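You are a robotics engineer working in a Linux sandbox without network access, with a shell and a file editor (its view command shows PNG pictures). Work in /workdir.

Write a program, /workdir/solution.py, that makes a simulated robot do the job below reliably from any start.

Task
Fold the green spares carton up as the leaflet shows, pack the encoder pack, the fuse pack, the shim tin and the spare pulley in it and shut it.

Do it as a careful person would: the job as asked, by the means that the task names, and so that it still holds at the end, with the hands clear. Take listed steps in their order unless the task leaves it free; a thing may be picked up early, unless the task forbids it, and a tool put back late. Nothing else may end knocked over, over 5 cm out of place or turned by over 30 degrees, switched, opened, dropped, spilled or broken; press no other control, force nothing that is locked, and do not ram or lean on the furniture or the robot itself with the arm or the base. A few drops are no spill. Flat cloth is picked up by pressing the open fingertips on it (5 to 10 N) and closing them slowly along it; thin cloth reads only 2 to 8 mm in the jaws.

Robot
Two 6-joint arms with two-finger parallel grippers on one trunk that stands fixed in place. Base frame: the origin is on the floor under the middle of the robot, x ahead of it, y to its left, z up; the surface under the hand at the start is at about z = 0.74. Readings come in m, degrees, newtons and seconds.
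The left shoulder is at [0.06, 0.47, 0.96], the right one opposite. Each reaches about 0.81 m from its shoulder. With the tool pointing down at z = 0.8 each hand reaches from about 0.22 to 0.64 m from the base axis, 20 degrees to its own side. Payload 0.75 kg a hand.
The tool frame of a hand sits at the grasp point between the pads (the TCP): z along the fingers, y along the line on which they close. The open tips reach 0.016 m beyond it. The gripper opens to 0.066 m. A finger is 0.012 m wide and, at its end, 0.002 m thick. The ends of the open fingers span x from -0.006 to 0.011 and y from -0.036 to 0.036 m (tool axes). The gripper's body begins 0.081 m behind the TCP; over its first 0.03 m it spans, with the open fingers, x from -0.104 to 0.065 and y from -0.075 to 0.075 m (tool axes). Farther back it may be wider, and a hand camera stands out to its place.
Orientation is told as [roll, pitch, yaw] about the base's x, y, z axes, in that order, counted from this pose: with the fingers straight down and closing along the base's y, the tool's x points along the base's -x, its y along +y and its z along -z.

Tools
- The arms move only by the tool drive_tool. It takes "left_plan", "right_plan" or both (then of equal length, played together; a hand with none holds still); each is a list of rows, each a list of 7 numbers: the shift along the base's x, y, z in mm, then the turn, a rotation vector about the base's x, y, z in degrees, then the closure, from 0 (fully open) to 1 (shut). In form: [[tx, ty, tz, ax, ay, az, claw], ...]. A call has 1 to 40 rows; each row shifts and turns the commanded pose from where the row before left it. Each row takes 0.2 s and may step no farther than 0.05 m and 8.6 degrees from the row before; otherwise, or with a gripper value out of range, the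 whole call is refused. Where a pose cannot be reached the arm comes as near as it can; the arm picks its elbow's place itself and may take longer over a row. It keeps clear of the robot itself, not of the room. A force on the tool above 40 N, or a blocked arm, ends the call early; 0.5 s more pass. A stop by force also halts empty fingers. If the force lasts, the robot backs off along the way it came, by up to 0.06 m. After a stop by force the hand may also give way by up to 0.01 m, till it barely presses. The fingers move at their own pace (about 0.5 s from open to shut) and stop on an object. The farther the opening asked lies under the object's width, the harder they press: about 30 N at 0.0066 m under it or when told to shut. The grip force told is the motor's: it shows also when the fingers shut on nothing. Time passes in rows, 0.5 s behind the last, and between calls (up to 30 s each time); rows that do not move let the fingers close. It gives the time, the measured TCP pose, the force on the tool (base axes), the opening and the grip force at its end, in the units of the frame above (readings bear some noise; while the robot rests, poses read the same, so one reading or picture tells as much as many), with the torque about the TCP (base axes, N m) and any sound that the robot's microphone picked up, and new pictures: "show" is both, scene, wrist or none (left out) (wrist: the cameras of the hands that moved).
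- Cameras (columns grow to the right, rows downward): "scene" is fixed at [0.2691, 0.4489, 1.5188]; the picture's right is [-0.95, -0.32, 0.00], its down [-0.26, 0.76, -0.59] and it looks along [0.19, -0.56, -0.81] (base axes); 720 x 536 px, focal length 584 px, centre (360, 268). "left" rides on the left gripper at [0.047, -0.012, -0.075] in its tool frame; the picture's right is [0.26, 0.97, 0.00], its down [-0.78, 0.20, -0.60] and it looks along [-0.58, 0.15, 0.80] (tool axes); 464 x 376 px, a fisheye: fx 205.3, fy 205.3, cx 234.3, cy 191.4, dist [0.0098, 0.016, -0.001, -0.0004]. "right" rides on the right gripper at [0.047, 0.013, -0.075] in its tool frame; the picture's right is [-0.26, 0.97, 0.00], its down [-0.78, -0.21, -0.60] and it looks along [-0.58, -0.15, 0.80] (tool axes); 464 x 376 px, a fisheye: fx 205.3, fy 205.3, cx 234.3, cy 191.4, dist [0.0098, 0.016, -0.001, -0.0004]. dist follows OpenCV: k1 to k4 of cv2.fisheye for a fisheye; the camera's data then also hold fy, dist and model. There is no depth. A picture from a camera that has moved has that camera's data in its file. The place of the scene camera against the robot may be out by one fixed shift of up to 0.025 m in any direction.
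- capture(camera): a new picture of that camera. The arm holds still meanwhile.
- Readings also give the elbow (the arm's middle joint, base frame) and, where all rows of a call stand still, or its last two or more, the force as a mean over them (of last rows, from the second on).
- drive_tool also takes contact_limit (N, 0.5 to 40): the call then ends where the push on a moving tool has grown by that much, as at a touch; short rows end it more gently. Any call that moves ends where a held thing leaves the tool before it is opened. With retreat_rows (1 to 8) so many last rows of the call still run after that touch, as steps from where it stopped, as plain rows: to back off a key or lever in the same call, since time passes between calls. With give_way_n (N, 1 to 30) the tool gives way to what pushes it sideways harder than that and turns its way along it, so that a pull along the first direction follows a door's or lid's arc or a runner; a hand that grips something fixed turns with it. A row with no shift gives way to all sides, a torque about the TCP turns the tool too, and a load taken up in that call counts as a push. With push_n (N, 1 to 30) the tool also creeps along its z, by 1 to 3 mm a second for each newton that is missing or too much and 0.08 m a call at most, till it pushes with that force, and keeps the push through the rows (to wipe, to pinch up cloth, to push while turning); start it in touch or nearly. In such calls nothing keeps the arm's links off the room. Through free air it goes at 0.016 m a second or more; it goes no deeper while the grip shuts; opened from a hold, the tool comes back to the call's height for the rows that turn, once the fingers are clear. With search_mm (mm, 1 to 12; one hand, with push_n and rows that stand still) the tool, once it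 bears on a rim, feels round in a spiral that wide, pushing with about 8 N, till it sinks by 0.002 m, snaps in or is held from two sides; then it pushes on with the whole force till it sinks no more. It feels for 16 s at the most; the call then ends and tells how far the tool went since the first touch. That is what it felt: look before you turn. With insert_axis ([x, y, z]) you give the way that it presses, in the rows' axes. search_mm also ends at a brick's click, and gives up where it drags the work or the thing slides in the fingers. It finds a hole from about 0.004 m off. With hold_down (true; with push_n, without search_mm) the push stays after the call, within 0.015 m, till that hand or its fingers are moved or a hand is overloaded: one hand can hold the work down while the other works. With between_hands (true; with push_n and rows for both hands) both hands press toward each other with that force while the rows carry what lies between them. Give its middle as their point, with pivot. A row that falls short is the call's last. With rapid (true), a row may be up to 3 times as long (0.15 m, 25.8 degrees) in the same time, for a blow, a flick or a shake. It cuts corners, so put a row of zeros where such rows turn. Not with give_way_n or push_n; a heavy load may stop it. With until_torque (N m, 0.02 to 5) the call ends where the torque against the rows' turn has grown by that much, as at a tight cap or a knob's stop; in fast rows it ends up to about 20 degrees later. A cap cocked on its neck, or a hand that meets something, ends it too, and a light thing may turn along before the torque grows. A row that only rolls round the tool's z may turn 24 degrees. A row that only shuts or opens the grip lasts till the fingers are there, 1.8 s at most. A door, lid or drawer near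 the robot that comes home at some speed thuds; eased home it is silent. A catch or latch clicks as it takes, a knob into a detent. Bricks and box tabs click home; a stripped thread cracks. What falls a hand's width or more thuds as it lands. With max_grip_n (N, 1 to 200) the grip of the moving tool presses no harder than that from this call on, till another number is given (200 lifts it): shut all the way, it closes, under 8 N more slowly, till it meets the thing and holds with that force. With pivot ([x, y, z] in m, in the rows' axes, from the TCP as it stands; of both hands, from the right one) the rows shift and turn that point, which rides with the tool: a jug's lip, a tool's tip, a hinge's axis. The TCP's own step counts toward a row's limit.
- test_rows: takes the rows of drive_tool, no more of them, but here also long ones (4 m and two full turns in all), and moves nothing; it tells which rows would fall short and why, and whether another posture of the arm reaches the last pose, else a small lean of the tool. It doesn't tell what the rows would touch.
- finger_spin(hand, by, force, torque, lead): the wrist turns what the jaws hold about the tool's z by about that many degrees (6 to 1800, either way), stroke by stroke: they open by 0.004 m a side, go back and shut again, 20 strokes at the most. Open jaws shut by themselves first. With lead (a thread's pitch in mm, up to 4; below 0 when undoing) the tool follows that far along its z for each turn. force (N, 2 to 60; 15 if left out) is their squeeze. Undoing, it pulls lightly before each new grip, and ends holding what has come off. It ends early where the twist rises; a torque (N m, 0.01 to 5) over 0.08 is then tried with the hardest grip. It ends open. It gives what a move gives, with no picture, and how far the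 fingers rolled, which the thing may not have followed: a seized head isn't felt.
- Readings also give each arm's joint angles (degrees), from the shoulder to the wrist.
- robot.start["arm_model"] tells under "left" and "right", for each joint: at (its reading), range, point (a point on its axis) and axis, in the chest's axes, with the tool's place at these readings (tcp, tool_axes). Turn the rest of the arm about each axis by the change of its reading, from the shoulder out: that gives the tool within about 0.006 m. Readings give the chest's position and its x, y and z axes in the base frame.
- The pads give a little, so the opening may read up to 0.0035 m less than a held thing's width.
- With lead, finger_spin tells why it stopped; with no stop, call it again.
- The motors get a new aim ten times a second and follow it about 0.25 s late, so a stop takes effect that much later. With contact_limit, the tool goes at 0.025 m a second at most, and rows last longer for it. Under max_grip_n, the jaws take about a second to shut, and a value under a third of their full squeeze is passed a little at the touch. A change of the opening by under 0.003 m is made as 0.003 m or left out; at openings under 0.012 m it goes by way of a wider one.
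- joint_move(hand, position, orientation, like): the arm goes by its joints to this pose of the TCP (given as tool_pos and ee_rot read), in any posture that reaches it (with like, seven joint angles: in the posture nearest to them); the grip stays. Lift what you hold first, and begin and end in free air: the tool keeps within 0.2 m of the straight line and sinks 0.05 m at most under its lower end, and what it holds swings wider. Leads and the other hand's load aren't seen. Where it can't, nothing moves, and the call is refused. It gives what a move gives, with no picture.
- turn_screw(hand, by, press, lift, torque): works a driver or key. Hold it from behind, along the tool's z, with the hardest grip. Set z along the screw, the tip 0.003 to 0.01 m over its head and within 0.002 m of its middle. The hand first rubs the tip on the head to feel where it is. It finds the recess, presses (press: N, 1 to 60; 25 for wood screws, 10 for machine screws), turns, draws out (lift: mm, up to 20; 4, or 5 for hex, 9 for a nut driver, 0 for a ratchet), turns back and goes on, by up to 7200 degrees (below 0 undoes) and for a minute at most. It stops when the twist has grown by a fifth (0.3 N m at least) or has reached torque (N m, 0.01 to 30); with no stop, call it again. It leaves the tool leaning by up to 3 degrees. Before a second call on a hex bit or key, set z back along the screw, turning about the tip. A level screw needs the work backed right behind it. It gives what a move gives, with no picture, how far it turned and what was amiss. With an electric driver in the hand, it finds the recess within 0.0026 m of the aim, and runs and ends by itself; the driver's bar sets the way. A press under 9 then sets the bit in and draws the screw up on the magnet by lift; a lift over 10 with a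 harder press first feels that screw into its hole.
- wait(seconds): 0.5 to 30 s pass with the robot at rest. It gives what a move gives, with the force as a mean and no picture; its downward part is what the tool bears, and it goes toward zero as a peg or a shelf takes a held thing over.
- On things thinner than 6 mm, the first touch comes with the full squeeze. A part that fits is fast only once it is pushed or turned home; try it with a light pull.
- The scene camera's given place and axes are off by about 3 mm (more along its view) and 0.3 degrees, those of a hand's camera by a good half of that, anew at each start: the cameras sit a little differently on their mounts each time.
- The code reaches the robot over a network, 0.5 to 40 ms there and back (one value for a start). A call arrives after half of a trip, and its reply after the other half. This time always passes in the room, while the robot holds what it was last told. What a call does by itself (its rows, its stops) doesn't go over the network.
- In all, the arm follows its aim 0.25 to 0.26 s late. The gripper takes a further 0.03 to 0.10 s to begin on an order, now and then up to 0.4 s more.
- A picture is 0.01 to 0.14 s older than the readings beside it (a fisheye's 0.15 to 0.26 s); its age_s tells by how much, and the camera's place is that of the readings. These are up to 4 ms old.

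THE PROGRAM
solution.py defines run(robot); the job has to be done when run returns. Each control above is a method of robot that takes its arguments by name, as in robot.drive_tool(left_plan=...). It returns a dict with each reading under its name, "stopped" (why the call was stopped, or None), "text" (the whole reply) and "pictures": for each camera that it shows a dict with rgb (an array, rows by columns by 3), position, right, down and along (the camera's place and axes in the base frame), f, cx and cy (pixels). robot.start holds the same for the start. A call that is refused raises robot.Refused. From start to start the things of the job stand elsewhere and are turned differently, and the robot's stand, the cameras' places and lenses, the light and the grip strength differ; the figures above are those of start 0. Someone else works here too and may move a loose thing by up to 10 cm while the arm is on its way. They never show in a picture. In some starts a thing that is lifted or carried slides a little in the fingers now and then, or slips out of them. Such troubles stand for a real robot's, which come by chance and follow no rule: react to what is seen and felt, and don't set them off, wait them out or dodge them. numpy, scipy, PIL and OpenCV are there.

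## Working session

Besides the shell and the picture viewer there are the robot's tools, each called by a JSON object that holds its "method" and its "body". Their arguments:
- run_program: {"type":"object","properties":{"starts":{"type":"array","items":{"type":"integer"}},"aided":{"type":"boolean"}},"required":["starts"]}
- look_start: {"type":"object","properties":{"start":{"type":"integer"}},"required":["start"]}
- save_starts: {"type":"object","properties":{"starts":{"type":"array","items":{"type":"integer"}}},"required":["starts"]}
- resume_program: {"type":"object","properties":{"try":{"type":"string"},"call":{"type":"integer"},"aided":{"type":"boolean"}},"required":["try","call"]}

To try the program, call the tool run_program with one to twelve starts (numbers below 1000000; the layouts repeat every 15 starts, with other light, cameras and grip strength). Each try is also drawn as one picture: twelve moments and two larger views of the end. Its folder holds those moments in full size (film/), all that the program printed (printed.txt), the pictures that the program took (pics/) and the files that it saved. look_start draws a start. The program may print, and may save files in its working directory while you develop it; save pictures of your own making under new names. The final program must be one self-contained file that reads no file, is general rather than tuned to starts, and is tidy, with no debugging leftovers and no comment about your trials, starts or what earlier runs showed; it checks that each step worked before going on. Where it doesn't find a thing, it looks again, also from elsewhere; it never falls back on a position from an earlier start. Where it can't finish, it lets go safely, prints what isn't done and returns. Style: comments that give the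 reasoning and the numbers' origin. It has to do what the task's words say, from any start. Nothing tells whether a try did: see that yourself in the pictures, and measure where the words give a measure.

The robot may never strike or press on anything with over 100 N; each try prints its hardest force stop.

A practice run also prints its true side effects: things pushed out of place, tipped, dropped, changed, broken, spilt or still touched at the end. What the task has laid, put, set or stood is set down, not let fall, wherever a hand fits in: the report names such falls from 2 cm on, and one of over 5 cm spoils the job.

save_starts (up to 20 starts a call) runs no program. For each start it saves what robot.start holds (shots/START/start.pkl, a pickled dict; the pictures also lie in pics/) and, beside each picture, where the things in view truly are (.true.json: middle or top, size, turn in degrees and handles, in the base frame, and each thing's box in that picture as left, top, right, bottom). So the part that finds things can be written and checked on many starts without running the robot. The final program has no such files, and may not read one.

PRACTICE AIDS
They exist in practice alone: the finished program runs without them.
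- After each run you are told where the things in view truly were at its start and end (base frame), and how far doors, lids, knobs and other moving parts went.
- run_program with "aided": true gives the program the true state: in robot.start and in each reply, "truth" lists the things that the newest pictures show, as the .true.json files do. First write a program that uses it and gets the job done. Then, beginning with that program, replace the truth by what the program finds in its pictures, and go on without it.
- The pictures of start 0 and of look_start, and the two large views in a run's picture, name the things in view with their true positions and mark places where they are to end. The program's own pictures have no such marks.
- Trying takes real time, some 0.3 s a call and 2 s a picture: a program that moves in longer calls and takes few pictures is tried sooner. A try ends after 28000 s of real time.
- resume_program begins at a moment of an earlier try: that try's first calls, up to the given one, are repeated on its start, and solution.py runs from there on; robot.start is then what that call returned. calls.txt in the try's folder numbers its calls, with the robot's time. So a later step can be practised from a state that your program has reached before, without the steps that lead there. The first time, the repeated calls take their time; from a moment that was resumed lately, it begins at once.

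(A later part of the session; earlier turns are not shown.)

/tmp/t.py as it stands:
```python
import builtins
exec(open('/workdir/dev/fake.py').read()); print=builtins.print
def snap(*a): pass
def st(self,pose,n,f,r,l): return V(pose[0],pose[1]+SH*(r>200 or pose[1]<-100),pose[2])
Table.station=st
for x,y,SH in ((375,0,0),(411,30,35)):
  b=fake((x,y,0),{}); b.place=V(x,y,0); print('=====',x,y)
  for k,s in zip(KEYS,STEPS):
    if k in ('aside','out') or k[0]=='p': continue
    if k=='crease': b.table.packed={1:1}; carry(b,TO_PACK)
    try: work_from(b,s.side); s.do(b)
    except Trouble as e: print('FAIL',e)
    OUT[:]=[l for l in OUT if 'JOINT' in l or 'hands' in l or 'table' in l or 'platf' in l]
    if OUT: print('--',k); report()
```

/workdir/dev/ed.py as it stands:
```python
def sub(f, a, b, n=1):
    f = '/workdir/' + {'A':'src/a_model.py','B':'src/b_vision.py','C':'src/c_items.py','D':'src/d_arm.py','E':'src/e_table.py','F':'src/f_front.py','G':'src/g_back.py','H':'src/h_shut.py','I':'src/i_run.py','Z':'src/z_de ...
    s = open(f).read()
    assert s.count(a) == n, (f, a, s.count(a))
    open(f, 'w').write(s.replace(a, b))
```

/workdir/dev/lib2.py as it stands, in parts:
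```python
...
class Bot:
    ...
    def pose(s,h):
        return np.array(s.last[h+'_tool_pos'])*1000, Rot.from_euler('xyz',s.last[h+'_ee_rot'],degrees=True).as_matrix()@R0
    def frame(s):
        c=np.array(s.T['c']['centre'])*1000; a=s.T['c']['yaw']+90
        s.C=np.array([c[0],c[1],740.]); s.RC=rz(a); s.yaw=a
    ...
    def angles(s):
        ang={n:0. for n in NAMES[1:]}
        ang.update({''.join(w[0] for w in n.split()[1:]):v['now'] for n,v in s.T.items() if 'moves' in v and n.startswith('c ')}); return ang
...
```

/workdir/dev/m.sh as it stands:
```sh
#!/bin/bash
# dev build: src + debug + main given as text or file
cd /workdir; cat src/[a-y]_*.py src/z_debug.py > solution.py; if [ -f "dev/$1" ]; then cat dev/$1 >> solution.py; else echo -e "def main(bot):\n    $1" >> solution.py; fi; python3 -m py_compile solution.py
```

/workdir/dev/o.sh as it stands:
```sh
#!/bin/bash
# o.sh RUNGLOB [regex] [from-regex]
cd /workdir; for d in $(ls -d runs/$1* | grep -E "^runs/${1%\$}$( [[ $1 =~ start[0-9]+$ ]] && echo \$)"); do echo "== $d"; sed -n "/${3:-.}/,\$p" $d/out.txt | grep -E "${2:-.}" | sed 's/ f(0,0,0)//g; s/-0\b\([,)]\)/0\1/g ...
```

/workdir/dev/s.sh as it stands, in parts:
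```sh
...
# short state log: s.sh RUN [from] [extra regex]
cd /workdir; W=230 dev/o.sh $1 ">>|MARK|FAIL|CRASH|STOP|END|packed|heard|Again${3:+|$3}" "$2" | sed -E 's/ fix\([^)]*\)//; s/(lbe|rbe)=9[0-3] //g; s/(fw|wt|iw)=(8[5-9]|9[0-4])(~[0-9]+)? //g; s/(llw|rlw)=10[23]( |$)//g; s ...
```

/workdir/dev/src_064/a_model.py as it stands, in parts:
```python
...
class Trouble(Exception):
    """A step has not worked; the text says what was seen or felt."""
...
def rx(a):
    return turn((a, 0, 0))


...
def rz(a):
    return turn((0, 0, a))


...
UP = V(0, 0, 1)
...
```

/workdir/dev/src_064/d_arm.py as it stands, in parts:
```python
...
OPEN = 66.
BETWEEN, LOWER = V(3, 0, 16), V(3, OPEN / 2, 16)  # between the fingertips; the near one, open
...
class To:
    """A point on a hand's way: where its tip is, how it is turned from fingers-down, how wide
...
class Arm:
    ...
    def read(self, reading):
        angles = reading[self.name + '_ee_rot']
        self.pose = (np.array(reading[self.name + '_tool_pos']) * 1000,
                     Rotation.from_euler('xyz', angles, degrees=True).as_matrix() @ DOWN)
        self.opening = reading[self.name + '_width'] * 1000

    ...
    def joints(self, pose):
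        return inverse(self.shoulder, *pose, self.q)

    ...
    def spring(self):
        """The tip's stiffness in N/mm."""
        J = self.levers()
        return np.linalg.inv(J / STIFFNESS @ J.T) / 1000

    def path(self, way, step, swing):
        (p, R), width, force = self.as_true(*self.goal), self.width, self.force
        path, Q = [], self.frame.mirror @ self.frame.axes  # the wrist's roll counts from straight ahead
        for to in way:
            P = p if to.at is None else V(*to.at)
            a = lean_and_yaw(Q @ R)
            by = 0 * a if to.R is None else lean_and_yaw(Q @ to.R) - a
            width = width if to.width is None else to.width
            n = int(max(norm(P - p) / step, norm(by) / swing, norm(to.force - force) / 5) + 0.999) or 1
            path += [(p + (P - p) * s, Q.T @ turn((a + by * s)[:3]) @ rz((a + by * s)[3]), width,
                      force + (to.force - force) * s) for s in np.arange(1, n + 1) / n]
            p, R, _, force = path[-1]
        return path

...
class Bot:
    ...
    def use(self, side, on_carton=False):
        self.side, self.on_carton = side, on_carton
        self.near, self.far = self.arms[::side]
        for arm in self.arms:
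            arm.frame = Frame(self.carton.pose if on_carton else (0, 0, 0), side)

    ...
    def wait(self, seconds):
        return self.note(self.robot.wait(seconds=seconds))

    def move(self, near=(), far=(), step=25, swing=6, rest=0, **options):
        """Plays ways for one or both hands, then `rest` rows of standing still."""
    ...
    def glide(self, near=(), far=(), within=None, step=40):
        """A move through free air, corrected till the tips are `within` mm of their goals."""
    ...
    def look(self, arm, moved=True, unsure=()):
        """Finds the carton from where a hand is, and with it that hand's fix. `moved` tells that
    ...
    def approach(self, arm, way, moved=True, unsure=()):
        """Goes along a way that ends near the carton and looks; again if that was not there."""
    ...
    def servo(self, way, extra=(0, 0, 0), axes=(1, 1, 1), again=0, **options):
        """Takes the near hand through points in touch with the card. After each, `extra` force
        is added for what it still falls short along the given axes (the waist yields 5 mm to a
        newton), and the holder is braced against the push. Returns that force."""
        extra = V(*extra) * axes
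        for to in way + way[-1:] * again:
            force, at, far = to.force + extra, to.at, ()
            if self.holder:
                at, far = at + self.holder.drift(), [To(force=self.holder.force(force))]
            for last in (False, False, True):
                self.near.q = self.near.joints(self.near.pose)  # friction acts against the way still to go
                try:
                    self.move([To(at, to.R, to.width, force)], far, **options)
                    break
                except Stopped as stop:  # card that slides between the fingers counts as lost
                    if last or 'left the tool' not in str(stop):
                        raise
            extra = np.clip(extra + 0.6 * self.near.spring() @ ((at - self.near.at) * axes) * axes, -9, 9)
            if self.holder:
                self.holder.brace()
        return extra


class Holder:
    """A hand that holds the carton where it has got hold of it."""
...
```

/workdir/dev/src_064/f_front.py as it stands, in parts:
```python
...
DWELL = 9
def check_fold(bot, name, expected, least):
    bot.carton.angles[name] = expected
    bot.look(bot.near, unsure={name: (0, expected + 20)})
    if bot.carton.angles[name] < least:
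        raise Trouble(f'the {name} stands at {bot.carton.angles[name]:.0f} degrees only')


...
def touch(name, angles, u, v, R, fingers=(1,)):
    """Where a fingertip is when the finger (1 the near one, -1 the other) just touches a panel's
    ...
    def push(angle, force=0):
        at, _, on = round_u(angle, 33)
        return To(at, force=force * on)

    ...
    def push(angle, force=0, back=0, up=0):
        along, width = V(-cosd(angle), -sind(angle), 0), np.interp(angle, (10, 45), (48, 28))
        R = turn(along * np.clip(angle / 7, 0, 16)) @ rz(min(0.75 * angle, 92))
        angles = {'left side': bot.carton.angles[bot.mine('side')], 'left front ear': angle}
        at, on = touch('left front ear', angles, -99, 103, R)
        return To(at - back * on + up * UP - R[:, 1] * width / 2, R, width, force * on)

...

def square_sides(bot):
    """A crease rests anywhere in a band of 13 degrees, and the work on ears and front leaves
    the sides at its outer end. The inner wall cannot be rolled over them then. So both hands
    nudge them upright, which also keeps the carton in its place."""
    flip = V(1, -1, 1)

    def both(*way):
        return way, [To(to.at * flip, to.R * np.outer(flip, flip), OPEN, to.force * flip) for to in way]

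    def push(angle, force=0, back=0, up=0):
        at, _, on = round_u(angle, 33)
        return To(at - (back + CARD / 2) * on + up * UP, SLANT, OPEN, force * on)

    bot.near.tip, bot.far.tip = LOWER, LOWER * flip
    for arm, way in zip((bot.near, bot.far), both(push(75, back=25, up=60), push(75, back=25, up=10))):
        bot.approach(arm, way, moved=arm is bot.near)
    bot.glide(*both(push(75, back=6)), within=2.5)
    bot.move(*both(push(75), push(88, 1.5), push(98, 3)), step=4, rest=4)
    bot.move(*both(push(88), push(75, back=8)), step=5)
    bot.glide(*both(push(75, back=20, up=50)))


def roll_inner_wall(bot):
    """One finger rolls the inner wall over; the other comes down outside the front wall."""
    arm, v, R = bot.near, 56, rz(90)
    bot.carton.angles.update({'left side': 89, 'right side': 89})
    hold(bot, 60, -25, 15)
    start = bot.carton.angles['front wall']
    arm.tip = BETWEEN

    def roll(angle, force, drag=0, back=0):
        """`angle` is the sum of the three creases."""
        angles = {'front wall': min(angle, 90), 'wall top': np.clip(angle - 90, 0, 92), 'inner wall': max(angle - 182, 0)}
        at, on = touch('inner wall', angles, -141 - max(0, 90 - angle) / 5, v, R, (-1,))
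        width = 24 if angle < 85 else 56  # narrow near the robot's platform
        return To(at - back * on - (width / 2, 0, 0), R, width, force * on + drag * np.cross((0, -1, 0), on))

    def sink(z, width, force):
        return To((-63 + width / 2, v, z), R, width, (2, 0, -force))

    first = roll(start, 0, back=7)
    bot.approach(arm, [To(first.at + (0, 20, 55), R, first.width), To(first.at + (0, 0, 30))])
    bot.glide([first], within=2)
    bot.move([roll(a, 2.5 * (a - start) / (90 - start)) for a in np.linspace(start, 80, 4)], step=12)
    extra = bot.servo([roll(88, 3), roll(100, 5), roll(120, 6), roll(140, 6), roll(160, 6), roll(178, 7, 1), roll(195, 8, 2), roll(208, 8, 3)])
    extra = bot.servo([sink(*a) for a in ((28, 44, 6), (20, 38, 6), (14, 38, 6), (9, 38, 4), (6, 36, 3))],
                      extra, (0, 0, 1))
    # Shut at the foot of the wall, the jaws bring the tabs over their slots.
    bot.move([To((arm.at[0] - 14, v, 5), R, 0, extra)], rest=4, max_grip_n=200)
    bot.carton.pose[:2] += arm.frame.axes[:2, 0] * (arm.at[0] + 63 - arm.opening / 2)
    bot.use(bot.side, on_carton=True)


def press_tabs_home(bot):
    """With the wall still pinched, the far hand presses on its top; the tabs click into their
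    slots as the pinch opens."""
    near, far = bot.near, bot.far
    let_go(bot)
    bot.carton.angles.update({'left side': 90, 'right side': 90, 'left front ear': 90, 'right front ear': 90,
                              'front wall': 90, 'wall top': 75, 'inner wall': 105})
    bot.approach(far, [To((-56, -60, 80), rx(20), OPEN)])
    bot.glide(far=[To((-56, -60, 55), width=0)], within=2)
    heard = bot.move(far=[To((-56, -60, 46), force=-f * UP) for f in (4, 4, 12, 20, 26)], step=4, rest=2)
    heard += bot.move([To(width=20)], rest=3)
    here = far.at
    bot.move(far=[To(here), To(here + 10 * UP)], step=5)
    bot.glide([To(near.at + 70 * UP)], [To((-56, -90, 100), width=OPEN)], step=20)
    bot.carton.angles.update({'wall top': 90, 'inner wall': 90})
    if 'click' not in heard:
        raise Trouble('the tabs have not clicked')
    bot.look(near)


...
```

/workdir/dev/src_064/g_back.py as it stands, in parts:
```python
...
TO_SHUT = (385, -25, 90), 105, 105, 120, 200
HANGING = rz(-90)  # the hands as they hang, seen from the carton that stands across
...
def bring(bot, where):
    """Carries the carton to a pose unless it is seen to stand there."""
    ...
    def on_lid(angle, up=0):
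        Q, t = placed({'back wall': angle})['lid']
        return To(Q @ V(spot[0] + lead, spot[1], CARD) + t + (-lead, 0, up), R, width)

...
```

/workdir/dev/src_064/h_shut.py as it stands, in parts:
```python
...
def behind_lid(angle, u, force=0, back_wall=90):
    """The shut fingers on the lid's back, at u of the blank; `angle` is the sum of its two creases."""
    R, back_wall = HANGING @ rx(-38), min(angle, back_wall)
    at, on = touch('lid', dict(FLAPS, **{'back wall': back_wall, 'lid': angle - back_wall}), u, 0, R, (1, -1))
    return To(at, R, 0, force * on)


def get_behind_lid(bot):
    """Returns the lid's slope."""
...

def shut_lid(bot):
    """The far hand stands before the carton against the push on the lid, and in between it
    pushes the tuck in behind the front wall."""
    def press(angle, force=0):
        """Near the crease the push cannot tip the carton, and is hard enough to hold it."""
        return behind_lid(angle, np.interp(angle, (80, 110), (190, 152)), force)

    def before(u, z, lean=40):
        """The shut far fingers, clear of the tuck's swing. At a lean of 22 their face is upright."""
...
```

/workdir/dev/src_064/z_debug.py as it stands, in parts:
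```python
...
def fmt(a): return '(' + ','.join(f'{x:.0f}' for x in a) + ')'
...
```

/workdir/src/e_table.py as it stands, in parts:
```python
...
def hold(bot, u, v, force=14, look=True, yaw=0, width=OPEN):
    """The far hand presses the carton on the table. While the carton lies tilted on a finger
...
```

```bash
cd /workdir; python3 - <<'E'
exec(open('/workdir/dev/ed.py').read())
s=open('src/f_front.py').read()
a=s.index('def roll_inner_wall'); b=s.index('def press_tabs_home')
s=s[:a]+'''def roll_inner_wall(bot):
    """One finger rolls the inner wall over; the other comes down outside the front wall."""
    arm, v, R = bot.near, 56, rz(90)
    bot.carton.angles.update({'left side': 89, 'right side': 89})
    hold(bot, 60, -25, 15)
    start = bot.carton.angles['front wall']
    bent = bot.carton.angles['wall top'] + bot.carton.angles['inner wall']  # if it has sprung back out
    rest, arm.tip = start + bent, BETWEEN

    def roll(angle, force=0, drag=0, back=0):
        """`angle` is the sum of the three creases."""
        front = np.interp(angle, (rest, 90 + 1.6 * bent), (start, 90))
        top = min(angle - front, 92)
        at, on = touch('inner wall', {'front wall': front, 'wall top': top, 'inner wall': angle - front - top},
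                       -141 - max(0, 90 - angle) / 5, v, R, (-1,))
        width = 24 if angle < 85 else 56  # narrow near the robot's platform
        force = force * min(1, (angle - rest) / 40) * on + drag * np.cross((0, -1, 0), on)
        return To(at - back * on - (width / 2, 0, 0), R, width, force)

    def sink(u, z, width, force):
        """`u` is the inner finger's. The jaws lag, so it keeps 10 mm from the wall's end as they narrow."""
        return To((u - width / 2, v, z), R, width, (2, 0, -force))

    first = roll(rest, back=7 + bent / 4)
    bot.approach(arm, [To(first.at + (0, 20, 55), R, first.width), To(first.at + (0, 0, 30))])
    bot.glide([first], within=2)
    bot.carton.angles.update(SPRUNG_BACK)
    bot.move([roll(a, 2.5) for a in np.r_[rest, np.arange(rest + 10, 82, 10)]], step=12)
    rolls = (88, 3), (100, 5), (120, 6), (140, 6), (160, 6), (178, 7, 1), (195, 8, 2), (208, 8, 3)
    extra = bot.servo([roll(*r) for r in rolls if r[0] > rest + 5])
    sinks = (-32, 27, 47, 6), (-29, 24, 38, 6), (-26, 19, 37, 6), (-25, 14, 38, 6), (-25, 9, 38, 4), (-27, 6, 36, 3)
    extra = bot.servo([sink(*s) for s in sinks], extra, (0, 0, 1))
    # Shut at the foot of the wall, the jaws bring the tabs over their slots.
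    bot.move([To((arm.at[0] - 14, v, 5), R, 0, extra)], rest=4, max_grip_n=200)
    if not 4 < arm.opening < 14:
        raise Trouble('the inner wall has not come to lie against the front wall')
    bot.carton.pose[:2] += arm.frame.axes[:2, 0] * (arm.at[0] + 63 - arm.opening / 2)
    bot.use(bot.side, on_carton=True)


'''+s[b:]
open('src/f_front.py','w').write(s)
sub('F','''def roll_inner_wall(bot):''','''SPRUNG_BACK = {'front wall': 51, 'wall top': 20, 'inner wall': 30}  # if the tabs do not hold


def roll_inner_wall(bot):''')
sub('F','''    bot.carton.angles.update({'wall top': 90, 'inner wall': 90})
    if 'click' not in heard:
        raise Trouble('the tabs have not clicked')
    bot.look(near)
''','''    if 'click' not in heard:
        bot.carton.angles.update(SPRUNG_BACK)
        raise Trouble('the tabs have not clicked')
''')
sub('F','''    square_sides(bot)
    roll_inner_wall(bot)
    press_tabs_home(bot)''','''    if bot.carton.angles['front wall'] < 78:  # else the tabs hold it already
        square_sides(bot)
        roll_inner_wall(bot)
        press_tabs_home(bot)
    else:
        bot.glide([To((-57, 56, 78), rz(90), 20)])
    bot.carton.angles.update({'wall top': 90, 'inner wall': 90})
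    check_fold(bot, 'front wall', 90, 82)''')
E
for s in 13 0; do W=210 dev/o.sh 064_start$s "shut_lid|get_behind.*>>|Again" "MARK crease" | sed -E 's/ fix\([^)]*\)//; s/shut_lid://; s/(lbe|rbe|wt|iw)=[0-9~]+ //g; s/est None//; s/ w0\/[0-9]+//g' | sed -n 5,36p; done
```

```text
[936] 1864 R(-66,-1,37) e(-1.1,-0.9,-0.7) F(-5,4,3) 
[938] 1866 L(108,2,121) e(-0.4,2.1,0.2) f(0,0,0) F(4,5,2) R(-66,-1,37) e(-0.7,-1.1,-1.3) F(-5,4,3) 
[938] 1866 L(91,0,126) e(0.5,0.7,-0.6) f(-1,-1,-1) F(6,7,1) R(-64,0,37) e(1.1,-0.0,-0.6) f(0,1,0) F(-3,1,3) 
[939] 1866 L(73,2,122) e(-0.6,0.9,0.7) f(-3,-2,-1) F(5,6,2) R(-64,0,37) e(1.5,0.5,-1.2) f(-1,2,0) F(-2,0,2) 
[940] 1866 L(60,2,112) e(-1.3,1.1,0.7) f(-4,-2,-2) F(7,6,3) R(-63,2,36) e(2.1,1.8,-1.6) f(-2,3,0) F(-2,0,3) 
[940] 1866 L(53,4,100) e(-1.6,1.3,-0.2) f(-4,-2,-2) F(6,6,2) R(-63,2,36) e(2.0,1.9,-2.0) f(-3,3,0) F(0,-1,4) !!NEAR {'l-carton': 8}
[941] 1866 L(49,4,91) e(-1.8,1.4,1.1) f(-4,-2,-2) F(6,6,4) R(-64,3,35) e(1.1,2.7,-2.9) f(-4,3,0) F(1,0,2) !!NEAR {'l-carton': 0}
[942] 1866 L(42,4,87) e(-0.8,0.5,-0.7) f(-4,-2,-4) F(7,6,4) R(-65,3,34) e(-0.5,3.0,-4.4) f(-4,3,0) F(-2,2,3) !!NEAR {'l-carton': 1}
[943] 1866 L(35,4,82) e(-0.6,-0.2,-1.7) f(-4,-2,-4) F(7,7,3) R(-67,0,34) e(-1.9,0.4,-4.3) f(-3,1,0) F(-1,2,3) !!NEAR {'l-carton': 1}
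[943] 1866 L(29,4,78) e(0.6,2.2,-1.6) f(-2,0,-3) F(7,7,4) R(-69,-3,34) e(-4.3,-3.2,-4.0) f(-3,0,0) F(-3,4,2) !!NEAR {'l-carton': 1}
[944] 1866 L(23,1,72) e(0.9,3.6,-2.2) f(-2,-1,-3) F(8,7,4) R(-69,-4,34) e(-4.3,-3.6,-4.1) f(-1,-1,0) F(-4,4,2) !!NEAR {'l-carton': 0}
[945] 1866 L(20,-1,69) e(0.8,1.6,-1.7) f(-4,-3,-4) F(7,7,5) R(-69,-4,34) e(-4.0,-3.6,-4.0) f(1,0,0) F(-5,1,-1) !!NEAR {'l-carton': 1}
[947] 1868 R(-65,0,49) e(-2.8,0.3,-1.8) F(-6,7,2) 
[948] 1870 R(-57,-6,49) e(-7.5,-6.2,-2.3) f(3,0,0) F(-14,7,0) 
[949] 1872 L(21,-9,71) e(1.9,-9.2,4.8) f(-3,-4,-4) F(1,-2,10) !!NEAR {'l-carton': 2}
[950] 1872 L(21,-9,71) e(3.8,-9.3,9.1) f(-2,-2,-4) F(5,1,16) !!NEAR {'l-carton': 1}
[951] 1872 L(21,-10,71) e(4.4,-9.8,12.6) f(-6,-3,-9) F(21,13,26) !!NEAR {'l-carton': 1}
[953] 1874 R(-77,-6,31) e(-11.6,-5.5,-6.5) F(-10,6,1) 
[954] 1877 L(18,-8,59) e(2.5,-7.7,4.1) f(-10,-7,-15) F(13,5,21) R(-76,-5,30) e(-11.4,-5.2,-7.6) f(5,3,0) F(-15,1,-2) !!NEAR {'l-carton': 1}
[955] 1877 L(18,-8,58) e(2.7,-8.2,6.5) f(-10,-6,-15) F(15,9,24) R(-77,-5,29) e(-11.9,-5.4,-8.9) f(5,3,0) F(-15,-2,-3) !!NEAR {'l-carton': 2}
[956] 1877 L(18,-8,57) e(3.6,-8.0,8.4) f(-9,-6,-15) F(20,14,26) R(-77,-6,28) e(-11.9,-5.6,-9.6) f(5,3,0) F(-14,-3,-3) !!NEAR {'l-carton': 0}
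[958] 1878 L(22,-9,50) e(7.8,-9.0,2.8) f(0,0,-13) F(7,1,23) !!NEAR {'l-carton': 0}
[970] 1881 L(15,-2,73) e(0.4,-1.9,0.0) F(-4,-5,-5) R(-82,1,44) e(0.1,0.8,-0.8) F(4,-5,-6) !!NEAR {'l-carton': 0}
[972] 1883 L(111,0,120) e(1.0,-0.5,-0.1) F(-6,-8,-5) w66/0 R(-120,0,89) e(0.0,0.4,-0.5) F(4,-6,-5) w66/0 
   >> #82 1885 r m0.62 true (392,-16,86) est (0.3,-5.2,0.2)  bw=52~88 l=54~29 llw=96 rlw=102 lf=10~90
Again Trying to shut the lid: the lid has not stayed shut 1887
[1013] 1862 R(-86,0,78) e(-1.3,0.1,-2.0) F(-3,4,3) w66/0 
   >> #88 1862 r m0.67 true (384,-29,90) est (0.0,7.4,0.1)  bw=51~80 l=54~23 llw=96 rlw=102 lf=10~90
[1015] 1863 R(-72,0,38) e(-0.0,0.3,0.0) F(-3,3,3) 
[1016] 1864 R(-66,-1,38) e(-1.1,-1.0,-0.3) F(-4,5,4) 
[1017] 1866 L(48,5,99) e(-3.3,4.7,0.5) f(-2,0,-1) F(6,5,3) R(-64,0,38) e(1.1,0.3,-0.1) f(1,0,0) F(-4,5,4) 
[1018] 1866 L(46,3,92) e(-2.6,2.0,2.5) f(-3,-1,-1) F(7,6,5) R(-64,0,38) e(1.3,0.1,-0.0) f(0,1,0) F(-1,0,3) 
[981] 1864 R(-66,1,36) e(-1.4,1.3,-1.6) F(-5,4,4) 
[982] 1866 L(100,2,125) e(-0.0,2.4,0.7) f(0,0,0) F(5,5,2) R(-66,1,36) e(-1.2,1.1,-1.7) F(-6,4,2) 
[982] 1866 L(82,-1,126) e(-0.5,-0.7,0.0) f(-2,-2,-1) F(5,3,3) R(-64,3,36) e(0.8,3.0,-1.8) f(1,1,0) F(-4,2,3) 
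[983] 1866 L(66,3,119) e(-0.4,1.2,1.7) f(-2,-1,-1) F(5,7,2) R(-64,3,36) e(1.0,3.1,-1.8) f(0,1,0) F(-3,3,2) 
[984] 1866 L(56,2,107) e(-1.8,0.5,0.4) f(-4,-2,-3) F(6,6,3) R(-64,3,36) e(1.0,2.9,-1.9) f(0,2,0) F(-4,2,4) 
[985] 1866 L(51,1,95) e(-0.7,-0.3,-0.9) f(-4,-2,-3) F(7,7,2) R(-65,3,35) e(0.3,3.5,-3.3) f(-1,2,0) F(-3,3,2) !!NEAR {'l-carton': 7}
[986] 1866 L(45,3,88) e(-0.8,0.7,-0.4) f(-3,-1,-2) F(6,6,4) R(-67,2,33) e(-2.2,2.1,-4.8) f(-2,1,0) F(-5,5,3) !!NEAR {'l-carton': 0}
[986] 1866 L(37,3,84) e(-1.1,2.7,-1.7) f(-3,0,-3) F(7,6,5) R(-67,2,33) e(-1.9,1.8,-4.5) f(-1,0,0) F(-4,4,3) !!NEAR {'l-carton': 2}
[987] 1866 L(31,3,81) e(-1.3,2.5,-1.5) f(-3,-1,-3) F(7,8,3) R(-66,1,34) e(-1.4,1.3,-4.4) f(-1,0,0) F(-4,4,2) !!NEAR {'l-carton': 1}
[988] 1866 L(26,1,77) e(-1.5,1.4,-0.7) f(-2,-1,-3) F(6,5,5) R(-68,-1,33) e(-3.1,-0.7,-4.7) f(-1,0,0) F(-4,5,1) !!NEAR {'l-carton': 0}
[988] 1866 L(21,0,69) e(0.8,2.0,-1.2) f(0,0,-2) F(7,8,5) R(-68,-1,34) e(-3.2,-1.4,-4.3) f(-2,0,0) F(-2,4,2) !!NEAR {'l-carton': 1}
[990] 1868 R(-69,-3,47) e(-6.7,-2.8,-4.2) F(-10,5,0) 
[992] 1870 R(-51,-2,51) e(-2.1,-1.5,-0.5) f(3,0,0) F(-8,5,-1) 
[993] 1872 L(20,-2,70) e(0.2,-2.4,3.2) f(0,-1,-2) F(-1,-2,10) !!NEAR {'l-carton': 2}
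[994] 1872 L(18,-4,69) e(0.8,-4.3,7.0) f(-1,-1,-4) F(11,10,15) !!NEAR {'l-carton': 1}
[994] 1872 L(17,-7,67) e(0.7,-6.6,8.8) f(-3,-3,-8) F(14,11,22) !!NEAR {'l-carton': 1}
[997] 1874 R(-65,-3,44) e(0.2,-3.3,6.1) F(-10,8,12) 
[998] 1877 L(21,-4,46) e(5.4,-4.3,-8.8) f(-5,-4,-14) F(1,-2,11) R(-62,-1,44) e(3.4,-1.4,6.4) f(3,2,0) F(-7,4,7) !!NEAR {'l-carton': 1}
[999] 1877 L(22,-1,46) e(4.5,-2.8,-5.3) f(-2,-1,-9) F(-6,-9,0) R(-61,-1,44) e(3.5,-1.4,6.5) f(-1,1,0) F(-3,2,11) !!NEAR {'l-carton': 0}
[999] 1877 L(22,0,46) e(4.0,-2.0,-2.8) f(-1,1,-6) F(-5,-8,-1) R(-61,-1,44) e(3.6,-1.4,6.5) f(-3,1,0) F(-3,5,14) !!NEAR {'l-carton': 1}
[1001] 1878 L(19,1,45) e(4.5,0.9,-2.2) f(0,0,-13) F(10,8,19) !!NEAR {'l-carton': 1}
[1013] 1881 L(15,1,71) e(0.3,1.3,-1.2) F(-1,-1,-6) R(-83,0,43) e(-0.6,0.3,-2.2) F(4,-6,-6) !!NEAR {'l-carton': 0}
[1015] 1883 L(111,-4,118) e(1.2,-4.2,-1.7) F(-5,-8,-4) w66/0 R(-121,2,87) e(-1.5,1.9,-3.0) F(4,-4,-6) w66/0 
   >> #85 1885 r m0.89 true (400,-14,88) est (-8.7,2.6,2.1)  bw=87 l=92 llw=94 rlw=98 lf=87
```

```bash
cd /workdir; for s in 13 0 4 12; do W=230 dev/o.sh 064_start$s " shut_lid| #[0-9]+  true|1868|1870|1872|1874|1877" "MARK crease" | grep -E "true|1868|1870|1872|1874|1877" | sed -E 's/ fix\([^)]*\)//; s/shut_lid://; s/(lbe|rbe|wt|iw|llw|rlw)=[0-9~]+ //g; s/est None//; s/ w0\/[0-9]+//g; s/!!NEAR.*//' | sed -n 2,13p | cut -c1-110; echo; done; python3 dev/mont.py 064_start13,064_start0 78,79,80,81 4 400
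```

```text
[947] 1868 R(-65,0,49) e(-2.8,0.3,-1.8) F(-6,7,2) 
   >> #78  true (391,-25,88)   bw=91 l=63 lf=75
[948] 1870 R(-57,-6,49) e(-7.5,-6.2,-2.3) f(3,0,0) F(-14,7,0) 
   >> #79  true (396,-21,89)   bw=91 l=62 lf=84
[949] 1872 L(21,-9,71) e(1.9,-9.2,4.8) f(-3,-4,-4) F(1,-2,10) 
[950] 1872 L(21,-9,71) e(3.8,-9.3,9.1) f(-2,-2,-4) F(5,1,16) 
[951] 1872 L(21,-10,71) e(4.4,-9.8,12.6) f(-6,-3,-9) F(21,13,26) 
   >> #80  true (397,-21,89)   bw=91 l=62 lf=84
[953] 1874 R(-77,-6,31) e(-11.6,-5.5,-6.5) F(-10,6,1) 
   >> #81  true (395,-21,88)   bw=89 l=79 lf=39
[954] 1877 L(18,-8,59) e(2.5,-7.7,4.1) f(-10,-7,-15) F(13,5,21) R(-76,-5,30) e(-11.4,-5.2,-7.6) f(5,3,0) F(-15
[955] 1877 L(18,-8,58) e(2.7,-8.2,6.5) f(-10,-6,-15) F(15,9,24) R(-77,-5,29) e(-11.9,-5.4,-8.9) f(5,3,0) F(-15

[990] 1868 R(-69,-3,47) e(-6.7,-2.8,-4.2) F(-10,5,0) 
   >> #81  true (393,-19,86)   bw=91 l=61 lf=85
[992] 1870 R(-51,-2,51) e(-2.1,-1.5,-0.5) f(3,0,0) F(-8,5,-1) 
   >> #82  true (394,-19,86)   bw=91 l=60 lf=117
[993] 1872 L(20,-2,70) e(0.2,-2.4,3.2) f(0,-1,-2) F(-1,-2,10) 
[994] 1872 L(18,-4,69) e(0.8,-4.3,7.0) f(-1,-1,-4) F(11,10,15) 
[994] 1872 L(17,-7,67) e(0.7,-6.6,8.8) f(-3,-3,-8) F(14,11,22) 
   >> #83  true (398,-21,86)   bw=91 l=65 lf=115
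[997] 1874 R(-65,-3,44) e(0.2,-3.3,6.1) F(-10,8,12) 
   >> #84  true (400,-16,88)   bw=88 l=87 lf=92
[998] 1877 L(21,-4,46) e(5.4,-4.3,-8.8) f(-5,-4,-14) F(1,-2,11) R(-62,-1,44) e(3.4,-1.4,6.4) f(3,2,0) F(-7,4,7
[999] 1877 L(22,-1,46) e(4.5,-2.8,-5.3) f(-2,-1,-9) F(-6,-9,0) R(-61,-1,44) e(3.5,-1.4,6.5) f(-1,1,0) F(-3,2,1

[1076] 1868 R(-62,0,50) e(0.4,0.0,-0.6) F(-5,5,1) 
   >> #89  true (389,-25,88)   bw=91 l=57 lf=69
[1078] 1870 R(-50,-1,50) e(-0.9,-1.4,-0.9) f(3,0,0) F(-9,4,1) 
   >> #90  true (389,-25,88)   bw=91 l=57 lf=95
[1079] 1872 L(21,-1,69) e(1.5,-1.4,2.3) f(-4,-3,-6) F(10,9,10) 
[1080] 1872 L(18,-3,63) e(0.2,-2.6,1.0) f(-5,-4,-8) F(6,6,10) 
[1080] 1872 L(17,-3,61) e(0.8,-2.6,2.3) f(-4,-3,-8) F(10,7,13) 
   >> #91  true (392,-27,88)   bw=91 l=71 lf=108
[1083] 1874 R(-66,-1,36) e(-1.5,-0.9,-1.6) F(-6,5,3) 
   >> #92  true (392,-27,88)   bw=89 l=81 lf=95
[1084] 1877 L(20,-1,45) e(4.4,-0.8,-9.4) f(-5,-3,-11) F(4,3,5) R(-61,4,35) e(3.6,3.7,-2.7) f(2,2,0) F(-5,5,3) 
[1084] 1877 L(23,5,46) e(3.3,0.5,-5.7) f(-2,-1,-6) F(-7,-8,-3) R(-64,2,35) e(1.5,1.7,-3.1) f(-1,1,0) F(-2,2,2)

[1255] 1868 R(-63,-1,51) e(-1.5,-0.8,0.2) F(-7,6,2) 
   >> #119  true (382,-25,88)   bw=91 l=62 lf=71
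[1257] 1870 R(-54,-3,50) e(-5.3,-2.9,-1.4) f(3,0,0) F(-11,7,2) 
   >> #120  true (384,-25,88)   bw=91 l=60 lf=90
[1258] 1872 L(23,-5,71) e(3.4,-4.9,4.0) f(1,-1,0) F(12,9,12) 
[1258] 1872 L(21,-7,71) e(3.1,-7.5,8.7) f(-2,-2,-3) F(14,9,19) 
[1260] 1872 L(18,-8,58) e(1.6,-7.6,-0.2) f(-7,-4,-9) F(6,3,8) 
   >> #121  true (387,-30,88)   bw=89 l=77 lf=103
[1262] 1874 R(-70,-3,36) e(-4.5,-2.6,-2.0) F(-7,5,3) 
   >> #122  true (386,-29,88)   bw=88 l=85 lf=93
[1263] 1877 L(17,1,46) e(2.0,1.0,-8.2) f(-3,-1,-8) F(2,1,4) R(-66,0,36) e(-1.0,0.3,-2.0) f(2,1,0) F(-4,5,2) 
[1264] 1877 L(21,6,45) e(2.7,2.8,-6.7) f(0,1,-4) F(-7,-8,-3) R(-68,-3,36) e(-2.7,-3.1,-2.1) f(-2,0,0) F(-2,1,2
```

View /tmp/m.png

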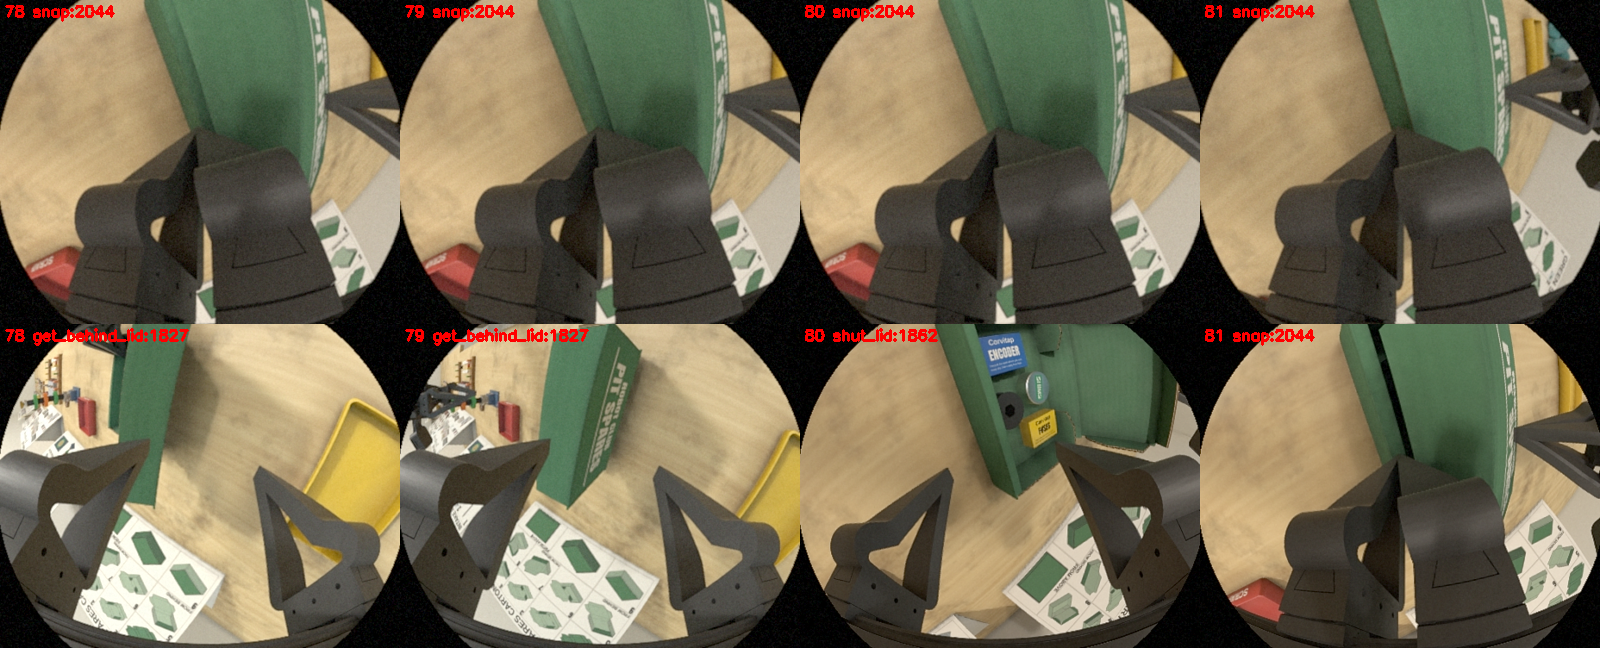

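```bash
cd /workdir; python3 - <<'E'
exec(open('/workdir/dev/ed.py').read())
s=open('src/h_shut.py').read()
a=s.index('def shut_lid')
s=s[:a]+'''def on_lid(angle, force=0):
    """Near the crease the push cannot tip the carton, and is hard enough to hold it."""
    return behind_lid(angle, np.interp(angle, (80, 110), (190, 156)), force)


AT_FRONT = HANGING @ rx(40)        # the far hand, leaning out of the tuck's swing
AJAR = {'back wall': 52, 'lid': 54}  # where the lid springs back to if the tuck does not hold it


def swing_lid_over(bot):
    """The far hand stands before the carton against the push. Returns the near hand's extra force."""
    start = get_behind_lid(bot)
    bot.far.tip = BETWEEN
    bot.approach(bot.far, [To((-100, 0, 120), AT_FRONT, OPEN), To((-85, 0, 80))], moved=False)
    bot.glide(far=[To((-80, 0, 70), width=0), To((-72, 0, 38))], step=20)
    bot.move(far=[To((-65, 0, 38))], step=5)
    bot.holder = Holder(bot.far, 0, 10)
    extra = bot.servo([on_lid(a, np.interp(a, (80, 110, 130), (0.5, 3, 5))) for a in np.r_[min(start, 110):145:8, 149]])
    bot.holder = None
    bot.move(far=[To((-78, 0, 40))], step=6)
    return extra


def tuck_in(bot, extra):
    """The tuck would land on the front wall, so the far fingertip bends it in. Card does not
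    slide on a finger, so that goes down with it till the tuck's end is behind the wall."""
    near, far = bot.near, bot.far
    bot.glide(far=[To((-92, 0, 60)), To((-95, 0, 92), width=OPEN)])
    bot.carton.angles.update({'back wall': 90, 'lid': 61})
    bot.look(far, unsure={'lid': (48, 72)})
    start, tuck = bot.carton.angles['back wall'] + bot.carton.angles['lid'], bot.carton.angles['tuck']
    bot.carton.angles.update(AJAR)
    near.fix[:3] += near.frame.axes @ (on_lid(start).at - near.at)

    def on_tuck(angle, bend, force=0, back=0):
        at, on = touch('tuck', {'back wall': 90, 'lid': angle - 90, 'tuck': bend}, 245, 0, AT_FRONT, (1, -1))
        return To(at - back * on, AT_FRONT, 0, force * on)

    bot.glide(far=[To(width=0), To(), on_tuck(start, tuck, back=22), on_tuck(start, tuck, back=7)], within=2, step=15)
    more = np.zeros(3)
    for angle, bend, force in ((start, tuck + 4, 1), (start, 86, 4), (start, 100, 7), (start + 2, 110, 8), (157, 112, 9),
                               (162, 111, 9), (166, 109, 8)):
        lid, flap = on_lid(angle, 5), on_tuck(angle, bend, force)
        flap.force += more
        lid.force += extra - 0.7 * flap.force * [1, 1, 0]
        for arm in bot.arms:
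            arm.q = arm.joints(arm.pose)
        bot.move([lid], [flap], step=5)
        extra, more = near.make_up(extra, lid.at), far.make_up(more, flap.at, (1, 1, 0))
        snap(bot, 'far', f'{fmt(extra)} {fmt(more)}')
    if far.at[2] > flap.at[2] + 7 or far.at[0] - near.at[0] < flap.at[0] - lid.at[0] - 7:
        raise Trouble('the tuck does not go behind the front wall')
    bot.move([To(on_lid(169).at, force=on_lid(169, 8).force + extra)], [To(far.at + (-9, 0, 5)), To((-78, 0, 54))], step=4)
    snap(bot, 'far')
    return extra


def shut_lid(bot):
    bring(bot, TO_SHUT)
    extra = tuck_in(bot, swing_lid_over(bot))
    bot.servo([on_lid(a, 6) for a in (172, 175)], extra)
    snap(bot, 'far')
    if bot.near.at[2] > on_lid(175).at[2] + 6:
        raise Trouble('the lid does not go down')
    bot.move([on_lid(180, f) for f in (9, 13)], rest=4)
    bot.wait(DWELL)
    bot.move([on_lid(180), To(on_lid(180).at + 25 * UP)], step=4)
    bot.carton.angles.update({'back wall': 88, 'lid': 90, 'tuck': 90})
    bot.glide([To((110, 0, 120), width=OPEN)], [To((-120, 0, 90), width=OPEN)])
    bot.wait(DWELL)
    bot.look(bot.far, unsure={'lid': (30, 92)})
    if bot.carton.angles['back wall'] + bot.carton.angles['lid'] < 173:
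        bot.carton.angles.update(AJAR, tuck=68)
        raise Trouble('the lid has not stayed shut')
'''
open('src/h_shut.py','w').write(s)
sub('D',"""            extra = np.clip(extra + 0.6 * self.near.spring() @ ((at - self.near.at) * axes) * axes, -9, 9)
""","""            extra = self.near.make_up(extra, at, axes)
""")
sub('D',"""    def path(self, way, step, swing):""","""    def make_up(self, force, at, axes=(1, 1, 1)):
        \"\"\"`force`, grown by most of what the tip still lacks to get to `at` along the given axes.\"\"\"
        return np.clip(force + 0.6 * self.spring() @ ((at - self.at) * axes) * axes, -9, 9)

    def path(self, way, step, swing):""")
sub('G',"on_lid(","on_slope(",4)
E
dev/m.sh "job(bot)"; python3 /tmp/t.py 2>&1 | cut -c1-170 | head -40
```

```text
===== 375 0
===== 411 30
```

{"method": "resume_program", "body": {"try": "064_start13", "call": 519, "aided": true}}

```text
start 13: the program ran to its end; ended at 1095 s after 137 calls; force stops 1, the hardest at 40 N; side effects: kit box front is still touched; kit box lid is still touched; picture: runs/065_start13/film.png
truly, at the start (base frame, m): green spares carton middle [0.401, -0.005, 0.741], turned -90.0 degrees; encoder pack middle [0.282, 0.165, 0.749], turned -58.0 degrees; green spares carton inside top [0.403, -0.005, 0.743], turned -90.0 degrees; fuse pack middle [0.343, -0.231, 0.749], turned -85.0 degrees; shim tin middle [0.512, -0.162, 0.749], turned 178.0 degrees; spare pulley middle [0.508, 0.212, 0.748], turned -80.0 degrees; green spares carton left front ear middle [0.315, 0.108, 0.741], turned to -0.0 degrees (shut 90.0, open 0.0); green spares carton left side middle [0.4, 0.109, 0.741], turned to 0.0 degrees (shut 90.0, open 0.0); green spares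 carton front wall middle [0.318, -0.005, 0.741], turned to -0.0 degrees (shut 90.0, open 0.0); green spares carton wall top middle [0.293, -0.005, 0.741], turned to -0.0 degrees (shut 90.0, open 0.0); green spares carton inner wall middle [0.269, -0.005, 0.741], turned to 0.0 degrees (shut 90.0, open 0.0); green spares carton left back ear middle [0.483, 0.109, 0.741], turned to 0.0 degrees (shut 90.0, open 0.0); green spares carton right front ear middle [0.316, -0.118, 0.741], turned to -0.0 degrees (shut 90.0, open 0.0); green spares carton right side middle [0.402, -0.118, 0.741], turned to 0.0 degrees (shut 90.0, open 0.0); yellow tray middle [0.405, 0.32, 0.752], turned -180.0 degrees; green spares carton back wall middle [0.484, -0.004, 0.741], turned to -0.0 degrees (shut 90.0, open 0.0)
truly, at the end (base frame, m): green spares carton middle [0.4, -0.032, 0.741], turned -2.0 degrees; encoder pack middle [0.351, -0.045, 0.752], turned 88.0 degrees; green spares carton inside top [0.4, -0.03, 0.743], turned -2.0 degrees; fuse pack middle [0.457, -0.041, 0.752], turned 84.0 degrees; shim tin middle [0.401, -0.01, 0.752], turned -96.0 degrees; spare pulley middle [0.407, -0.061, 0.751], turned 20.0 degrees; green spares carton wall top middle [0.398, -0.09, 0.785], turned to 80.1 degrees (shut 90.0, open 0.0); green spares carton lid middle [0.401, 0.003, 0.823], turned to 61.4 degrees (shut 90.0, open 0.0); green spares carton front wall middle [0.398, -0.094, 0.763], turned to 89.8 degrees (shut 90.0, open 0.0); green spares carton inner wall middle [0.398, -0.087, 0.764], turned to 98.8 degrees (shut 90.0, open 0.0); green spares carton lid flap middle [0.399, -0.052, 0.869], turned to 31.4 degrees (shut 90.0, open 0.0); green spares carton back wall middle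 [0.403, 0.036, 0.762], turned to 72.3 degrees (shut 90.0, open 0.0); green spares carton left lid wing middle [0.316, -0.007, 0.815], turned to 96.4 degrees (shut 90.0, open 0.0); green spares carton right lid wing middle [0.483, -0.012, 0.815], turned to 107.2 degrees (shut 90.0, open 0.0); green spares carton left back ear middle [0.336, 0.029, 0.762], turned to 89.2 degrees (shut 90.0, open 0.0); green spares carton right back ear middle [0.47, 0.014, 0.762], turned to 113.3 degrees (shut 90.0, open 0.0)
truly, parts that move: green spares carton left front ear turns from 90 (shut) to 0 (open) degrees: -0 at the start, -78.3 to 141.2 on the way, 89.6 at the end; green spares carton left side turns from 90 (shut) to 0 (open) degrees: 0 at the start, 0 to 160.5 on the way, 91.7 at the end; green spares carton front wall turns from 90 (shut) to 0 (open) degrees: -0 at the start, -0 to 90.7 on the way, 89.8 at the end; green spares carton wall top turns from 90 (shut) to 0 (open) degrees: -0 at the start, -0 to 97.7 on the way, 80.1 at the end; green spares carton inner wall turns from 90 (shut) to 0 (open) degrees: 0 at the start, 0 to 109.7 on the way, 98.8 at the end; green spares carton left back ear turns from 90 (shut) to 0 (open) degrees: 0 at the start, -78.3 to 154.8 on the way, 89.2 at the end; green spares carton right front ear turns from 90 (shut) to 0 (open) degrees: -0 at the start, -78.9 to 143.5 on the way, 89.6 at the end; green spares carton right side turns from 90 (shut) to 0 (open) degrees: 0 at the start, 0 to 160.7 on the way, 91.7 at the end
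```

```bash
cd /workdir; ls runs | tail -2; W=200 dev/o.sh 065 "tuck_in|shut_lid|swing_lid.*>>|>>|Again|FAIL|CRASH" | sed -E 's/ fix\([^)]*\)//; s/(lbe|rbe|wt|iw|llw|rlw)=[0-9~]+ //g; s/est None//; s/ w0\/[0-9]+//g; s/tuck_in://' | head -48 | cut -c1-170
```

```text
064_start6
065_start13
== runs/065_start13
   >> #0 get_behind_lid:1868 l m0.86 true (387,-22,88) est (-0.8,-1.1,-0.4)  fw=89~86 bw=48 l=22 lf=65
   >> #1 swing_lid_over:1902 r m0.89 true (387,-22,88) est (-0.5,-1.2,-0.4)  bw=48 l=22 lf=65
[948] 1916 R(-95,-1,92) e(0.2,-0.5,-0.1) F(4,-6,-5) w66/0 
   >> #2 1918 r m0.87 true (391,-24,88) est (1.1,-1.1,-1.0)  bw=91 l=62 lf=65
[950] 1927 R(-67,0,86) e(-0.6,0.3,-0.4) F(-4,4,3) 
[951] 1936 L(16,0,69) e(-0.8,-0.3,-0.7) f(-4,-3,-4) F(8,9,3) R(-63,0,78) e(-1.7,-0.4,-1.5) f(1,0,-1) F(-5,4,4) !!NEAR {'l-carton': 5}
   >> #3 (1,-2,2) (2,-1,0) true (391,-24,88)   bw=91 l=63 lf=74
[952] 1936 L(14,0,70) e(-2.2,0.3,0.4) f(-5,-1,-3) F(-1,-2,0) R(-54,1,74) e(1.6,1.2,-0.1) f(5,-1,-2) F(-7,4,4) !!NEAR {'l-carton': 5}
   >> #4 (2,-1,3) (1,-1,0) true (391,-24,88)   bw=89 l=65 lf=94
[952] 1936 L(11,5,70) e(-5.3,4.6,0.3) f(-5,-1,-2) F(-6,-8,-4) R(-43,6,72) e(7.2,6.2,1.8) f(7,-1,-2) F(-8,5,4) !!NEAR {'l-carton': 5}
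   >> #5 (5,0,4) (-3,0,0) true (390,-16,88)   bw=85 l=74 lf=91
[954] 1936 L(15,2,69) e(-1.1,1.7,0.9) f(-1,-1,-1) F(3,2,2) R(-40,6,68) e(6.7,6.1,2.5) f(5,0,-1) F(-5,3,4) !!NEAR {'l-carton': 3}
   >> #6 (4,-1,3) (-6,1,0) true (391,-9,88)   bw=85 l=76 lf=82
[954] 1936 L(17,-2,66) e(2.3,-1.6,-0.2) f(0,-2,-2) F(5,8,5) R(-40,6,64) e(6.3,5.7,2.3) f(3,1,0) F(-1,-1,4) !!NEAR {'l-carton': 2}
   >> #7 (3,-2,2) (-9,2,0) true (392,-8,88)   bw=85 l=77 lf=79
[955] 1936 L(17,-5,66) e(3.6,-5.1,3.1) f(1,-3,-2) F(7,10,9) R(-45,2,57) e(3.1,1.8,4.6) f(0,2,0) F(-1,-2,8) !!NEAR {'l-carton': 3}
   >> #8 (0,-2,0) (-9,3,0) true (393,-8,87)   bw=85 l=78 lf=77
[956] 1936 L(16,-7,66) e(4.1,-6.9,6.2) f(0,-5,-5) F(12,14,16) R(-47,-1,52) e(1.9,-0.9,7.4) f(-1,3,1) F(-6,1,16) !!NEAR {'l-carton': 2}
   >> #9 (-3,-4,-4) (-9,5,0) true (395,-8,87)   bw=86 l=77 lf=78
Again Trying to shut the lid: the tuck does not go behind the front wall shut_lid:1948 1940
   >> #12 grip_front:1628 r m0.70 true (395,-8,87) est (1.2,3.2,0.9)  bw=51~43 l=43~51 lf=66
   >> #13 bring:1658 r m0.70 true (385,-25,90) est (0.3,3.6,0.4)  bw=50~43 l=43~51 lf=66
   >> #14 get_behind_lid:1868 l m0.91 true (385,-25,90) est (1.8,0.9,-0.7)  bw=50 l=43~46 lf=66
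   >> #15 swing_lid_over:1902 r m0.88 true (385,-25,90) est (1.8,0.7,-0.7)  bw=50 l=43 lf=66
[1001] 1916 R(-95,0,91) e(0.1,0.2,-0.6) F(5,-6,-6) w66/0 
   >> #16 1918 r m0.88 true (384,-23,90) est (3.8,-0.7,-1.1)  bw=85 l=71 lf=66
[1003] 1927 R(-68,-1,79) e(-0.4,-0.8,-1.4) F(-5,4,2) 
[1004] 1936 L(15,-1,68) e(-0.4,-0.8,-0.1) f(-2,-2,-3) F(3,1,4) R(-63,1,73) e(-0.6,0.8,-1.0) f(1,0,-1) F(-6,5,3) !!NEAR {'l-carton': 3}
   >> #17 (1,-1,2) (1,-1,0) true (384,-23,90)   bw=86 l=70 lf=70
[1005] 1936 L(15,0,68) e(-1.1,-0.4,0.5) f(-4,-1,-3) F(2,0,2) R(-56,0,69) e(0.8,0.4,0.1) f(5,-1,-2) F(-7,3,3) !!NEAR {'l-carton': 3}
   >> #18 (2,-1,2) (0,-1,0) true (384,-23,90)   bw=86 l=70 lf=87
[1006] 1936 L(10,7,68) e(-5.6,6.5,0.1) f(-5,0,-2) F(0,-3,-1) R(-41,7,69) e(9.4,6.7,2.5) f(7,-1,-2) F(-7,5,4) !!NEAR {'l-carton': 3}
   >> #19 (4,-1,3) (-5,1,0) true (381,-11,90)   bw=85 l=77 lf=85
[1007] 1936 L(19,-4,65) e(3.8,-4.3,-0.8) f(0,-2,-1) F(1,2,3) R(-40,7,63) e(6.8,6.7,2.2) f(3,1,0) F(-6,5,5) !!NEAR {'l-carton': 1}
   >> #20 (3,0,3) (-8,2,0) true (382,-6,90)   bw=85 l=78 lf=78
[1008] 1936 L(19,-4,65) e(3.7,-4.4,-1.3) f(1,-2,-1) F(2,1,-1) R(-41,6,62) e(5.2,6.1,0.1) f(1,2,0) F(-5,6,3) !!NEAR {'l-carton': 2}
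   >> #21 (3,0,4) (-9,2,0) true (382,-6,90)   bw=85 l=78 lf=78
[1009] 1936 L(18,-6,65) e(4.3,-6.3,2.6) f(2,-1,-1) F(8,7,9) R(-44,2,57) e(3.5,2.3,3.8) f(0,2,0) F(-3,0,8) !!NEAR {'l-carton': 2}
   >> #22 (1,0,2) (-9,2,0) true (382,-5,90)   bw=85 l=78 lf=77
[1010] 1936 L(14,-6,66) e(2.0,-6.4,6.6) f(0,-2,-3) F(9,8,12) R(-49,-1,48) e(0.1,-0.8,3.4) f(-1,2,1) F(1,-2,3) !!NEAR {'l-carton': 2}
   >> #23 (-2,-1,-2) (-9,3,0) true (382,-5,90)   bw=90 l=72 lf=82
[1012] 1941 L(14,-3,53) e(1.9,-3.0,-4.1) f(-4,-1,-10) F(4,1,6) R(-77,0,54) e(0.6,0.2,0.1) F(5,-6,-4) !!NEAR {'l-carton': 1}
   >> #24  true (380,-5,90)   bw=89 l=86 lf=40
[1013] shut_lid:1949 L(13,-3,53) e(1.6,-2.6,-1.2) f(-3,-1,-8) F(-1,-4,4) !!NEAR {'l-carton': 1}
[1014] shut_lid:1949 L(12,-3,52) e(1.6,-2.6,0.5) f(-2,0,-7) F(3,1,9) !!NEAR {'l-carton': 2}
   >> #25  true (380,-5,90)   bw=90 l=84 lf=42
[1015] shut_lid:1953 L(12,-3,48) e(1.4,-2.8,0.8) f(0,0,-13) F(3,-1,19) !!NEAR {'l-carton': 1}
```

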